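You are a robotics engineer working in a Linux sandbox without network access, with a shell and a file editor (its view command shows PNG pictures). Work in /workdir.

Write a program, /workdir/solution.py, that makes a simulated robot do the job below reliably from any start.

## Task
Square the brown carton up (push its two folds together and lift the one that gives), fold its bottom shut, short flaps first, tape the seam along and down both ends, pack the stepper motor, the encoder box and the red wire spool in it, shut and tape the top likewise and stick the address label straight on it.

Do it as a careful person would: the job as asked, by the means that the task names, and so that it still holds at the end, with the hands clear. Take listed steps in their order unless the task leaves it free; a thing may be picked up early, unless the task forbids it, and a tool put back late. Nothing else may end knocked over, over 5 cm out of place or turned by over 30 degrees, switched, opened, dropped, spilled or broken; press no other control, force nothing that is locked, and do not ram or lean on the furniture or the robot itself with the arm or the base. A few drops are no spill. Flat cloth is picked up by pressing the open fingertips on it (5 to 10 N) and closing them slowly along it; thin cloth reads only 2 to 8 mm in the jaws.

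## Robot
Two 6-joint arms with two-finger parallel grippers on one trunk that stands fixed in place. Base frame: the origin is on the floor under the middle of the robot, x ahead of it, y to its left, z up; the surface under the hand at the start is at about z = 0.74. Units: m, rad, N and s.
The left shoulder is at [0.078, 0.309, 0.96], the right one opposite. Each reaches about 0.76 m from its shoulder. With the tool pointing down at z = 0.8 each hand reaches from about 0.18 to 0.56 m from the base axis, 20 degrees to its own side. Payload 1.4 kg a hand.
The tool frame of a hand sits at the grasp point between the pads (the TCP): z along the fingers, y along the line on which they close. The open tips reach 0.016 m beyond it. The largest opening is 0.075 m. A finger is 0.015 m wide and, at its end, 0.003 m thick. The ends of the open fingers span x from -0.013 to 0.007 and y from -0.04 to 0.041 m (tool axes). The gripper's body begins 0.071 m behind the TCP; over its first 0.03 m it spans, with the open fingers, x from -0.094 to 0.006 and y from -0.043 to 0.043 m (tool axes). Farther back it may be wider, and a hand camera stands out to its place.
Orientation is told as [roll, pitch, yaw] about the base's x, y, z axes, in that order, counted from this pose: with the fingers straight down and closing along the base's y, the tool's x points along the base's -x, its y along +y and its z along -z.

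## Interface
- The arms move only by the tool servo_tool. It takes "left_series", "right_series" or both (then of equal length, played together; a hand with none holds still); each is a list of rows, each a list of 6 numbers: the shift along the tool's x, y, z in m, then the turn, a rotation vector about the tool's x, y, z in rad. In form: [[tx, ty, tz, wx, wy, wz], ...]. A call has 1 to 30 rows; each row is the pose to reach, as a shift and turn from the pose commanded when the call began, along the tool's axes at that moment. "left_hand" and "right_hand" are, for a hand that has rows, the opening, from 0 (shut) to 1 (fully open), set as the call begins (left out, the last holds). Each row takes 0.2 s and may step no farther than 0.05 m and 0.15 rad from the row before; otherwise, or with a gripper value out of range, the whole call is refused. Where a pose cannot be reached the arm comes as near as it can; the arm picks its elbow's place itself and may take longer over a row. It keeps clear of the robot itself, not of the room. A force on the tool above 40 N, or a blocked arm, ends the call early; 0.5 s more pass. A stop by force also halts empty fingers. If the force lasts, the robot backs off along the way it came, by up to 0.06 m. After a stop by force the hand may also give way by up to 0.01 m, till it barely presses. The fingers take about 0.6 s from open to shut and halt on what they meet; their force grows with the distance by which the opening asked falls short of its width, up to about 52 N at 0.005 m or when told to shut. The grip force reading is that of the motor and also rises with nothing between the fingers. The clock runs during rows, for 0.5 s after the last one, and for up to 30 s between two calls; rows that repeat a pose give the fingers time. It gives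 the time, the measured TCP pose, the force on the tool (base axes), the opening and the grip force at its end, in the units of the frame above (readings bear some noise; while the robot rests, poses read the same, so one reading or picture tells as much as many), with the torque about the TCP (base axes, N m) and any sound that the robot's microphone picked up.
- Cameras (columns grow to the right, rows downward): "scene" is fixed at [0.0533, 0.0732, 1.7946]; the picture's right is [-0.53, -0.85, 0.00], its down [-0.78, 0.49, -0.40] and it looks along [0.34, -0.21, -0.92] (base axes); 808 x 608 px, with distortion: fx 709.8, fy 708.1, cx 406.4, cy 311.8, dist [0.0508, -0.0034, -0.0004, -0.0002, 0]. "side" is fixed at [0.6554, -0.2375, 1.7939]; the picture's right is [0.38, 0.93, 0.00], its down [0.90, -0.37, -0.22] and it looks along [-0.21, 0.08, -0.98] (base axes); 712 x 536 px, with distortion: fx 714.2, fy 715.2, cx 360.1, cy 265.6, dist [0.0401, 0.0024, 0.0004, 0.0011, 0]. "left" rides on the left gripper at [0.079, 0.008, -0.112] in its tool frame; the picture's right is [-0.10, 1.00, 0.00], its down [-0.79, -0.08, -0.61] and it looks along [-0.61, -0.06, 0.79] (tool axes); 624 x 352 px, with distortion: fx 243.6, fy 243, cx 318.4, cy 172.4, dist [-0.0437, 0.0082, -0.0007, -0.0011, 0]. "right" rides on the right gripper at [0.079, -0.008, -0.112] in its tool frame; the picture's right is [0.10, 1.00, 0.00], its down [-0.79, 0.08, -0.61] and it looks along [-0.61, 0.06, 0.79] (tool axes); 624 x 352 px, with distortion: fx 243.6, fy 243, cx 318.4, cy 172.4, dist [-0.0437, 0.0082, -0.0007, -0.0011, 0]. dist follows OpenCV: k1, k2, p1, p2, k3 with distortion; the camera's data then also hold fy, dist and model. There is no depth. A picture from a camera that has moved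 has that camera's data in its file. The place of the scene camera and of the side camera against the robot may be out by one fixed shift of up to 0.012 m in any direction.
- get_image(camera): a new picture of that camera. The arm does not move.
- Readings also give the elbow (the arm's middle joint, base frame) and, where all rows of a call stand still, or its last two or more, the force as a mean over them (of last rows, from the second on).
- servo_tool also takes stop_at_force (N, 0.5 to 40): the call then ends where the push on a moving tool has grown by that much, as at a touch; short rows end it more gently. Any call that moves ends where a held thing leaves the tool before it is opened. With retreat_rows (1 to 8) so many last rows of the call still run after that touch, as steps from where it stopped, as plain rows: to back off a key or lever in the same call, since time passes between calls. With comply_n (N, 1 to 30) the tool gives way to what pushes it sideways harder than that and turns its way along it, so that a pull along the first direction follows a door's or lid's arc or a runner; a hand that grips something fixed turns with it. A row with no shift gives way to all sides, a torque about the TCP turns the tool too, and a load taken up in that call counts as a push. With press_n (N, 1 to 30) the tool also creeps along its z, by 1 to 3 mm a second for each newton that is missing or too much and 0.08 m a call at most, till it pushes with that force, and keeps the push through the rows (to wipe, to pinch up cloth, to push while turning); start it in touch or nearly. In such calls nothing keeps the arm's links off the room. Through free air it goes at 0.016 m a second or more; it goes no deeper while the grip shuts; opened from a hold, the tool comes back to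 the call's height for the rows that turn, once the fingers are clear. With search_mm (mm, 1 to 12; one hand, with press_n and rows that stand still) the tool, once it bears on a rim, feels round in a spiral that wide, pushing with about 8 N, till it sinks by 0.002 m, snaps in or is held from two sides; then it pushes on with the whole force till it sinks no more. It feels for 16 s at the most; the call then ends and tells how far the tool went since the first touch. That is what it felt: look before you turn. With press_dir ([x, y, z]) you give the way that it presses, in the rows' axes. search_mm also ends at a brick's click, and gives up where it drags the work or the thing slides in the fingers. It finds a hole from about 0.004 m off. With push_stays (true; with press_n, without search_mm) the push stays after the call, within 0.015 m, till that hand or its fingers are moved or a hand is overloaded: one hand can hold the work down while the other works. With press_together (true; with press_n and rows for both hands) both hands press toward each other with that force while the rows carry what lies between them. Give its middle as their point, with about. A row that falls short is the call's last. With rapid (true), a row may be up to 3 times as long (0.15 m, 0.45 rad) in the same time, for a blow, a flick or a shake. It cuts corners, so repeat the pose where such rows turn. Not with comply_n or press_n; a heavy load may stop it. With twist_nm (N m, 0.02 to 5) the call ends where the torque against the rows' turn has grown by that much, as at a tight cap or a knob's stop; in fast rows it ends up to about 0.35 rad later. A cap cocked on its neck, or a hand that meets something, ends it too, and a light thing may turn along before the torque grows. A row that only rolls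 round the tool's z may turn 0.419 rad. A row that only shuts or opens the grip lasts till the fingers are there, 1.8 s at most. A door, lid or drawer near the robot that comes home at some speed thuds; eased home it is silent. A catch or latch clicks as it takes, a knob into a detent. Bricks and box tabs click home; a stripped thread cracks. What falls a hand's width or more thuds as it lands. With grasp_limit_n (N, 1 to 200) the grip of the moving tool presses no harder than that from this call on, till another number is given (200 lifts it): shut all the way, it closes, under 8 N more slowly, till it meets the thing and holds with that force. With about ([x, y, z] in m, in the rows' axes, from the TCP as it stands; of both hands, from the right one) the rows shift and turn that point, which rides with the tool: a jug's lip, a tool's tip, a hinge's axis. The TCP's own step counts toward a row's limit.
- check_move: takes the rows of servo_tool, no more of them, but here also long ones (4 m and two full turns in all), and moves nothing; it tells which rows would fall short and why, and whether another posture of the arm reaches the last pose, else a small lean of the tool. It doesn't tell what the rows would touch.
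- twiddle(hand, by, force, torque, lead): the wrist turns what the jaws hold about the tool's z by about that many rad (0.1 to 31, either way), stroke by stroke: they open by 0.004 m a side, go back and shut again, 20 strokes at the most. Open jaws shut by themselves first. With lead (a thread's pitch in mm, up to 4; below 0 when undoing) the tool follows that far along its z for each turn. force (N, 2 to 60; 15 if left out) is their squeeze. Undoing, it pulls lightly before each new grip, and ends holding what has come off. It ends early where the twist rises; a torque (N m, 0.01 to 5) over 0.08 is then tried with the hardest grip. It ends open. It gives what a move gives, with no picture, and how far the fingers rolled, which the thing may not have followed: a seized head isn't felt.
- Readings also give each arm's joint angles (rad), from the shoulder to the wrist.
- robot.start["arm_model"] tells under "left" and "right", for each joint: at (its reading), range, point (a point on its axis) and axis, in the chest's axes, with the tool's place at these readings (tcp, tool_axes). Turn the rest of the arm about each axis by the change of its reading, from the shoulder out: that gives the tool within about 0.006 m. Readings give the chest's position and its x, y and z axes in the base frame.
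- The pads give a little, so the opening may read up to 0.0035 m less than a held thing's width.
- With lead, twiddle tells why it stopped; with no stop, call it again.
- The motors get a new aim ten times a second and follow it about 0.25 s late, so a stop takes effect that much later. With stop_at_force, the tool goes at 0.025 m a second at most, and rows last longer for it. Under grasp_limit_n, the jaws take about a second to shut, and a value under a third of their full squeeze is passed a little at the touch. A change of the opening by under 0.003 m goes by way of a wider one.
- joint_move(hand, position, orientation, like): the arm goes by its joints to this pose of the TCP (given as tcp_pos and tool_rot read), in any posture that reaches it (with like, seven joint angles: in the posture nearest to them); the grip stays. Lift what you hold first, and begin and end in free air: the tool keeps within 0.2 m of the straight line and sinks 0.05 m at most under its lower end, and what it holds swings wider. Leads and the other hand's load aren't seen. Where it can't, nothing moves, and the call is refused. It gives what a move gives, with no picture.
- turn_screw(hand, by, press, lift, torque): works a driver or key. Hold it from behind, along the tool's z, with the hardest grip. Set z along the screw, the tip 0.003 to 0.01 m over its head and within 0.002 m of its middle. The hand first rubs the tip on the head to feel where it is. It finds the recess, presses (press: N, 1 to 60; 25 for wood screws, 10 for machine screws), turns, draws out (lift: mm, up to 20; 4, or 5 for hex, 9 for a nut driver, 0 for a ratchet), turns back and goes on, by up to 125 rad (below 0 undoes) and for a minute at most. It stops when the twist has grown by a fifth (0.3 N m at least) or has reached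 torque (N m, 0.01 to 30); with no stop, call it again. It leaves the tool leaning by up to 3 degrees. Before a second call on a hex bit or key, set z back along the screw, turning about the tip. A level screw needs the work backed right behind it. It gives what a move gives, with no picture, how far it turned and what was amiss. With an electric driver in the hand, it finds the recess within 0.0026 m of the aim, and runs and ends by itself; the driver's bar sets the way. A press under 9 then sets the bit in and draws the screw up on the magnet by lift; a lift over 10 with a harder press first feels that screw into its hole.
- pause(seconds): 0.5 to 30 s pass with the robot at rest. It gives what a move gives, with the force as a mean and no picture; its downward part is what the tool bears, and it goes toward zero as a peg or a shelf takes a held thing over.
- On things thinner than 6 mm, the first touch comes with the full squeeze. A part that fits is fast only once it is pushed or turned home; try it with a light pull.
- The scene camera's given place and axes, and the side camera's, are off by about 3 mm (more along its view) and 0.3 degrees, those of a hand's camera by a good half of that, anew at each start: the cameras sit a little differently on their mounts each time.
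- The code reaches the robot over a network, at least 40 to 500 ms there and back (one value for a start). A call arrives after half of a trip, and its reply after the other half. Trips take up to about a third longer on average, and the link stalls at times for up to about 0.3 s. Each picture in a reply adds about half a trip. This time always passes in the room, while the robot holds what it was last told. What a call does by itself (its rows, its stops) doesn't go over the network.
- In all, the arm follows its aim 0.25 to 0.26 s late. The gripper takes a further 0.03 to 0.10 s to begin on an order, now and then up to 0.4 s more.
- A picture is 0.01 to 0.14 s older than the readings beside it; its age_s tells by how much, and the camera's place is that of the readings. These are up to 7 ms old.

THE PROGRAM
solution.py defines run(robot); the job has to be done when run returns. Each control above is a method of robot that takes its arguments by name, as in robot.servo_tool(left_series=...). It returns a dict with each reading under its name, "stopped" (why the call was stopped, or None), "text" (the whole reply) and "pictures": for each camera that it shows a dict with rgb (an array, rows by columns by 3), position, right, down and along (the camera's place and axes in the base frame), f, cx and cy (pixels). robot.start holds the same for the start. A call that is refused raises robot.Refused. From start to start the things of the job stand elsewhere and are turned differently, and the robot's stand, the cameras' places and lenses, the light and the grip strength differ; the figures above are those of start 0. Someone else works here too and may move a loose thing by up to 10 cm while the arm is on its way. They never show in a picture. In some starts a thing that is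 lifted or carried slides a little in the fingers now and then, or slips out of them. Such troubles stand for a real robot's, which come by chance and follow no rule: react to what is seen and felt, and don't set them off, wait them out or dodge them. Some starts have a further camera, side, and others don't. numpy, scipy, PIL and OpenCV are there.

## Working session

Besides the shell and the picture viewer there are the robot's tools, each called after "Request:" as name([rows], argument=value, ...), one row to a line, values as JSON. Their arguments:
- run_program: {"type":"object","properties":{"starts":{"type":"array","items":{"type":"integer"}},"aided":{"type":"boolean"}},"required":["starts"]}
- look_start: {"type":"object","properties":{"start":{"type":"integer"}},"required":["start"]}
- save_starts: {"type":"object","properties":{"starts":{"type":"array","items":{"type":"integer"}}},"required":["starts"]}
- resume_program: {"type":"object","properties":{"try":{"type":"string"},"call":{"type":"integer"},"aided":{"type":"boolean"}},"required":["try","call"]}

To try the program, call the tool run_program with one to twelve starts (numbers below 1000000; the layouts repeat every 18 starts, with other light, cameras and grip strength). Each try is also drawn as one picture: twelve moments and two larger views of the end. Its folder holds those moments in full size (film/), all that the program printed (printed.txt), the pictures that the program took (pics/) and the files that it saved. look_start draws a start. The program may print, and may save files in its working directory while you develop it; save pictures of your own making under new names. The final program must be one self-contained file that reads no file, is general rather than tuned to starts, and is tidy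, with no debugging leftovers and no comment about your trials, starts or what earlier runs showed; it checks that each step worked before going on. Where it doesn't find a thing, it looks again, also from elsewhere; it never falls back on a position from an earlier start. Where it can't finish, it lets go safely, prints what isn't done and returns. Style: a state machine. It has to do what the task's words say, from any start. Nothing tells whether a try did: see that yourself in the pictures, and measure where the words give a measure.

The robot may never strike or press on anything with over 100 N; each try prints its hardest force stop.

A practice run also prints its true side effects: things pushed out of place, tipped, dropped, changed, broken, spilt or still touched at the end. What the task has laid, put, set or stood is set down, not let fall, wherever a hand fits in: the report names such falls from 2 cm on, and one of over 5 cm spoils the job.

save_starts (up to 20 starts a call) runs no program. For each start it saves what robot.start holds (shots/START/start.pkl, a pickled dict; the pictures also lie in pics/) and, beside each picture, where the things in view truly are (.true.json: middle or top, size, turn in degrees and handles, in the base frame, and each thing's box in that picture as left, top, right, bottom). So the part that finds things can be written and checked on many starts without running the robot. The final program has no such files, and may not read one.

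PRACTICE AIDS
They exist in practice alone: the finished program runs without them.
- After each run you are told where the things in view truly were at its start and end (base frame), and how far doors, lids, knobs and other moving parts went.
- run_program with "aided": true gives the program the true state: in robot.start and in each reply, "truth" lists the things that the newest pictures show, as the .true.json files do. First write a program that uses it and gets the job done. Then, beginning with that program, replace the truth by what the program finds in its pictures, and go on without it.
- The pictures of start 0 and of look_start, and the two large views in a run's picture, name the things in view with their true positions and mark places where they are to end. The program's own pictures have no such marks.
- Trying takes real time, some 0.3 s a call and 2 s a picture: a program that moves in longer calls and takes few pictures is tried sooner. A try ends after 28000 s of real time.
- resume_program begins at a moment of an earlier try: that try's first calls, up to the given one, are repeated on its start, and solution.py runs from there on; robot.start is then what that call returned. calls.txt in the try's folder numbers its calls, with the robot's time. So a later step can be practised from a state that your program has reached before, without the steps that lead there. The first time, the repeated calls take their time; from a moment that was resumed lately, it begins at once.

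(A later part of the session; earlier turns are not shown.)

View /workdir/v/a.png

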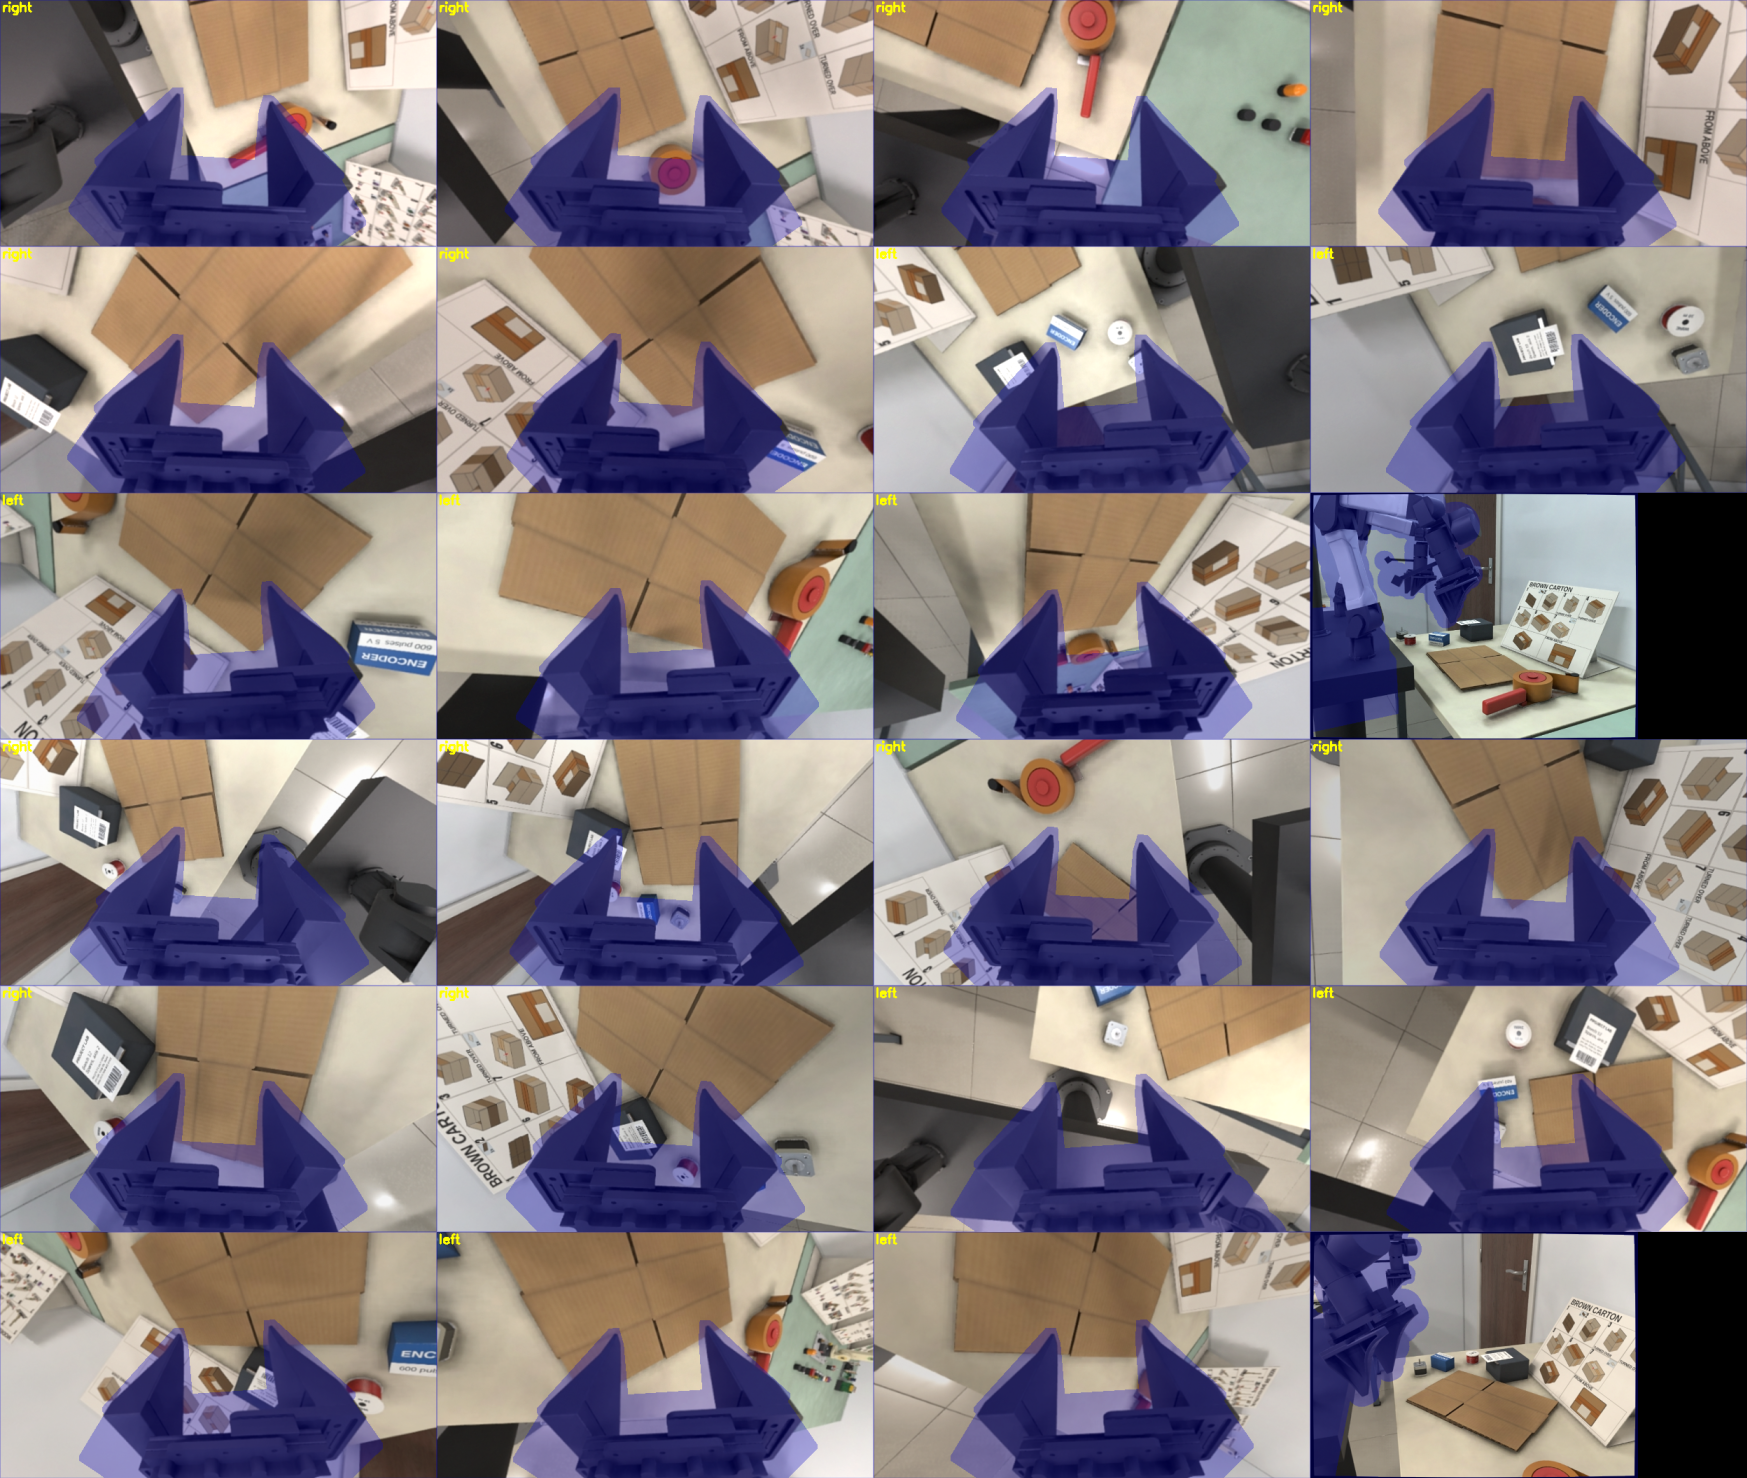

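```bash
cd /workdir; ls; wc -l src/*.py exp/*.py tools/*.py
```

```text
__pycache__
crop.sh
exp
last.sh
mk.sh
old
pics
runs
shots
solution.py
src
start0
tools
v
   167 src/base0.py
    97 src/bot.py
    55 src/dev.py
   187 src/kin.py
   121 src/plan.py
   224 src/see.py
    18 exp/e1.py
    23 exp/e10.py
    15 exp/e11.py
    23 exp/e12.py
    27 exp/e13.py
    15 exp/e14.py
    20 exp/e15.py
    28 exp/e16.py
    33 exp/e17.py
    23 exp/e18.py
    24 exp/e19.py
    19 exp/e2.py
    16 exp/e20.py
    13 exp/e21.py
    15 exp/e22.py
    20 exp/e23.py
    41 exp/e24.py
    36 exp/e25.py
    61 exp/e26.py
    24 exp/e27.py
     9 exp/e3.py
    13 exp/e4.py
    24 exp/e5.py
    24 exp/e6.py
    21 exp/e7.py
     6 exp/e9.py
   122 exp/lib.py
    31 exp/s1.py
    37 tools/base.py
    24 tools/cal1.py
    30 tools/cal2.py
    35 tools/cal3.py
    26 tools/cal4.py
    18 tools/cal5.py
    17 tools/cal6.py
    24 tools/cam.py
    35 tools/fitbox.py
     8 tools/k.py
     6 tools/lay.py
    27 tools/maps.py
    14 tools/mont.py
    13 tools/off.py
    10 tools/orth.py
    12 tools/ov.py
    29 tools/s1.py
    22 tools/s2.py
    33 tools/s3.py
    19 tools/s4.py
    30 tools/sim.py
     6 tools/st.py
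    14 tools/vis.py
  2084 total
```

```bash
cd /workdir; cat src/kin.py src/bot.py
```

```text
import math
from collections import namedtuple
import numpy as np
import cv2
from scipy.spatial.distance import cdist
from scipy.spatial.transform import Rotation

rad, deg = math.radians, math.degrees
EX, EY, EZ = np.eye(3)
R_DOWN = np.diag([-1.0, 1.0, -1.0])
SIDES = ('left', 'right')
OTHER = {'left': 'right', 'right': 'left'}
OUT = {'left': 1, 'right': -1}
TABLE = 0.74
OPEN = 0.075


def V(*a):
    return np.array(a, float)


def norm(v):
    return float(np.linalg.norm(v))


def unit(v):
    return np.asarray(v, float) / norm(v)


def wrap(a, period=2 * math.pi):
    return (a + period / 2) % period - period / 2


def rot(w):
    return cv2.Rodrigues(np.asarray(w, float))[0]


def rotvec(R):
    return Rotation.from_matrix(R).as_rotvec()


def about(axis, a):
    """The turn about a coordinate axis, for one angle or a stack of them."""
    i, j = (axis + 1) % 3, (axis + 2) % 3
    R = np.zeros(np.shape(a) + (3, 3))
    R[..., axis, axis], R[..., i, i], R[..., j, j], R[..., j, i], R[..., i, j] = 1, np.cos(a), np.cos(a), np.sin(a), -np.sin(a)
    return R


def Rx(a):
    return about(0, a)


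def Ry(a):
    return about(1, a)


def Rz(a):
    return about(2, a)


def frame(p=(0, 0, 0), R=np.eye(3)):
    T = np.zeros(np.broadcast_shapes(np.shape(p)[:-1], np.shape(R)[:-2]) + (4, 4))
    T[..., :3, :3], T[..., :3, 3], T[..., 3, 3] = R, p, 1
    return T


def inv(T):
    return frame(-T[:3, :3].T @ T[:3, 3], T[:3, :3].T)


def apply(T, P):
    return np.asarray(P, float) @ T[:3, :3].T + T[:3, 3]


def shifted(T, *d):
    return frame(T[..., :3, 3] + np.ravel(d), T[..., :3, :3])


def heading(v):
    return math.atan2(v[1], v[0])


def level(a):
    return V(math.cos(a), math.sin(a), 0)


def axes_zy(z, y):
    z = unit(z)
    y = unit(y - z * (z @ y))
    return np.column_stack([np.cross(y, z), y, z])


def tilted(yaw, tilt, roll=0.0):
    """Tool axes that point `tilt` out of the vertical towards the heading `yaw`."""
    return Rz(yaw) @ Ry(-tilt) @ R_DOWN @ Rz(roll)


def tip_at(p, R):
    return frame(np.asarray(p) - 0.016 * R[..., 2], R)


def on_table(x, y, yaw=0.0, lift=0.0):
    return frame([x, y, TABLE + lift], Rz(yaw))


def between(A, B, t):
    w = rotvec(A[:3, :3].T @ B[:3, :3])
    return frame(A[:3, 3] + t * (B[:3, 3] - A[:3, 3]), A[:3, :3] @ rot(t * w))


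def gap(A, B):
    return norm(A[:3, 3] - B[:3, 3]), norm(rotvec(A[:3, :3].T @ B[:3, :3]))


class Arm:
    """Closed-form kinematics of one arm: a turntable, three parallel hinges and a two-axis wrist."""
    JOINTS = [0, 1, 3, 4, 5, 6]
    STIFFNESS = V(80, 80, 80, 10, 10, 10)

    def __init__(self, start, side):
        model = start['arm_model'][side]
        chest = frame(start['chest position'], np.array(start['chest axes']).T)
        mirror = math.copysign(1, model['axis'][0][2])
        self.sign = V(mirror, 1, 1, 1, mirror, mirror)
        q = self.angles(model['at'])
        pts = apply(chest, np.array(model['point'])[self.JOINTS])
        self.lo, self.hi = np.sort([self.angles(ends) for ends in np.array(model['range']).T], axis=0)
        self.hi[2] = min(self.hi[2], rad(156))
        self.base = V(pts[0, 0], pts[0, 1], pts[1, 2])
        flat = (pts - self.base) @ Rz(q[0])
        upper, fore = flat[2] - flat[1], flat[3] - flat[2]
        self.ahead, self.upper, self.fore = flat[1, 0], norm(upper), norm(fore)
        self.bend = math.atan2(fore[0], fore[2]) - q[1] - q[2]
        self.drop = -(Ry(q[1:4].sum() - math.pi).T @ (flat[4] - flat[3]))[2]
        self.wrist = np.zeros(3)
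        self.wrist = apply(inv(frame(apply(chest, model['tcp']), self.pose(q)[:3, :3])), self.joints(q)[3])

    def angles(self, readings):
        return self.sign * (np.array(readings)[self.JOINTS] - [0, 0, 0, 0, math.pi / 2, 0])

    def joints(self, q):
        """Shoulder, elbow, wrist hinge and wrist centre, for one set of angles or a stack of them."""
        q = np.asarray(q)
        out = np.stack([np.cos(q[..., 0]), np.sin(q[..., 0]), 0 * q[..., 0]], -1)
        points = [self.base + self.ahead * out]
        slope = np.cumsum(q[..., 1:4], -1) + [0, self.bend, 0]
        for k, length in enumerate((self.upper, self.fore, self.drop)):
            points.append(points[-1] + length * (out * np.sin(slope[..., k, None]) + EZ * np.cos(slope[..., k, None])))
        return np.array(points)

    def pose(self, q):
        q = np.asarray(q)
        R = about(2, q[..., 0]) @ about(1, q[..., 1:4].sum(-1) - math.pi) @ about(0, -q[..., 4]) @ about(2, -q[..., 5]) @ R_DOWN
        return frame(self.joints(q)[3] - R @ self.wrist, R)

    def solve(self, T):
        """Joint angles for a pose or a stack of poses, and the room (rad) left to the nearest limit."""
        T = np.asarray(T)
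        R = T[..., :3, :3]
        w = T[..., :3, 3] + R @ self.wrist - self.base
        q1 = np.arctan2(w[..., 1], w[..., 0])
        out = np.stack([np.cos(q1), np.sin(q1), 0 * q1], -1)
        side = np.stack([-np.sin(q1), np.cos(q1), 0 * q1], -1)
        lateral = np.einsum('...i,...ij->...j', side, R)
        q5 = -np.arcsin(np.clip(lateral[..., 2], -1, 1))
        q6 = np.arctan2(lateral[..., 0], lateral[..., 1])
        pitch = np.arctan2((out * R[..., 2]).sum(-1), R[..., 2, 2]) % (2 * math.pi)
        r = np.hypot(w[..., 0], w[..., 1]) - self.ahead - self.drop * np.sin(pitch)
        h = w[..., 2] - self.drop * np.cos(pitch)
        c = (r * r + h * h - self.upper ** 2 - self.fore ** 2) / (2 * self.upper * self.fore)
        elbow = np.arccos(np.clip(c, -1, 0.98))
        q2 = np.arctan2(r, h) - np.arctan2(self.fore * np.sin(elbow), self.upper + self.fore * np.cos(elbow))
        q3 = elbow - self.bend
        q = np.stack([q1, q2, q3, pitch - q2 - q3, q5, q6], -1)
        room = np.minimum(q - self.lo, self.hi - q).min(-1)
        return q, np.minimum(room, 4 * (0.97 - c))

    def within(self, q):
        return np.clip(q, self.lo + 0.03, self.hi - 0.03)

    def loaded(self, T, force, point=(0, 0, 0.016)):
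        """The aim with which the soft arm stays at T while these points of the hand exert these forces."""
        q = self.solve(T)[0]
        here = apply(self.pose(q), point)
        torque = V(*[np.sum((apply(self.pose(q + d), point) - here) * force) for d in 1e-4 * np.eye(6)]) / 1e-4
        return self.pose(q + torque / self.STIFFNESS)


class Trouble(Exception):
    """A step did not come off."""


class Bot:
    """Absolute, true poses on top of the relative servo_tool rows: readings and aims are corrected by the joints' offsets."""

    def __init__(self, robot):
        self.robot, self.now = robot, robot.start
        self.arm = {s: Arm(robot.start, s) for s in SIDES}
        self.offset = {s: np.zeros(6) for s in SIDES}
        self.sent = {s: self.reading(s) for s in SIDES}
        self.heard = ''

    def reading(self, side):
        R = Rotation.from_euler('xyz', self.now[side + '_tool_rot']).as_matrix() @ R_DOWN
        return frame(self.now[side + '_tcp_pos'], R)

    def read_angles(self, side):
        return self.arm[side].angles(self.now[side + '_joint angles'])

    def angles(self, side):
        return self.read_angles(side) + self.offset[side]

    def pose(self, side):
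        return self.arm[side].pose(self.angles(side))

    def aim(self, side):
        return self.arm[side].pose(self.arm[side].solve(self.sent[side])[0] + self.offset[side])

    def lag(self, side):
        return self.aim(side)[:3, 3] - self.pose(side)[:3, 3]

    def opening(self, side):
        return self.now[side + '_finger_gap']

    def play(self, paths, grips=None, rest=0, **options):
        """Runs through the joint angles, one set a row; a hand whose path is shorter waits at its end."""
        count = max(len(p) for p in paths.values()) + rest
        rows = {}
        for side, path in paths.items():
            poses = list(self.arm[side].pose(self.arm[side].within(np.array(path) - self.offset[side])))
            rows[side] = poses + poses[-1:] * (count - len(poses))
        for k in range(0, count, 30):
            args = dict(options)
            for side, poses in rows.items():
                steps = [inv(self.sent[side]) @ T for T in poses[k:k + 30]]
                args[side + '_series'] = [[float(x) for x in (*D[:3, 3], *rotvec(D[:3, :3]))] for D in steps]
                if grips and side in grips:
                    args[side + '_hand'] = float(np.clip(grips[side] / OPEN, 0, 1))
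            try:
                self.now = self.robot.servo_tool(**args)
            except self.robot.Refused as why:
                raise Trouble('a move was refused: %s' % why)
            self.heard += ''.join(line for line in self.now['text'].split('\n') if line.startswith('heard'))
            if self.now['stopped'] or 'out of reach' in self.now['text']:
                self.sent.update({s: self.reading(s) for s in (SIDES if self.now['stopped'] else rows)})
                raise Trouble('a move ended early: %s' % (self.now['stopped'] or 'out of reach'))
            self.sent.update({s: poses[k:k + 30][-1] for s, poses in rows.items()})

    def move(self, ways, speed=0.15, **options):
        """Straight lines through the way points; two hands pass theirs at the same time."""
        ways = {s: [w] if np.ndim(w) == 2 else list(w) for s, w in ways.items()}
        rows = {s: [self.aim(s)] for s in ways}
        step, turn = 0.2 * speed, min(0.13, 0.9 * speed)
        for k in range(max(len(w) for w in ways.values())):
            legs = {s: (rows[s][-1], w[min(k, len(w) - 1)]) for s, w in ways.items()}
            count = max(max(d / step, a / turn) for d, a in (gap(*leg) for leg in legs.values()))
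            count = max(1, math.ceil(count - 1e-6))
            for s, (A, B) in legs.items():
                rows[s] += [between(A, B, (i + 1) / count) for i in range(count)]
        self.play({s: self.arm[s].solve(np.array(r[1:]))[0] for s, r in rows.items()}, **options)

    def swing(self, ways, speed=0.22, **options):
        """Evenly in the joints through the given sets of angles."""
        paths = {}
        for side, stops in ways.items():
            arm = self.arm[side]
            stops = [arm.solve(self.aim(side))[0]] + list(stops)
            fine = np.concatenate([np.linspace(a, b, 2 + int(80 * np.abs(b - a).max()))[1:] for a, b in zip(stops, stops[1:])])
            last, paths[side] = self.aim(side), []
            for q, following in zip(fine, arm.pose(fine[1:])):
                d, a = gap(last, following)
                if d > 0.2 * speed or a > 0.135:
                    last = arm.pose(q)
                    paths[side].append(q)
            paths[side].append(fine[-1])
        self.play(paths, **options)

    def grip(self, grips, rows=4, **options):
        self.move({s: self.aim(s) for s in grips}, grips=grips, rest=rows - 1, **options)

    def settle(self, goals, speed=0.1):
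        """Takes up what the soft arms lack of these poses."""
        self.move({s: shifted(self.aim(s), T[:3, 3] - self.pose(s)[:3, 3]) for s, T in goals.items()}, speed)
```

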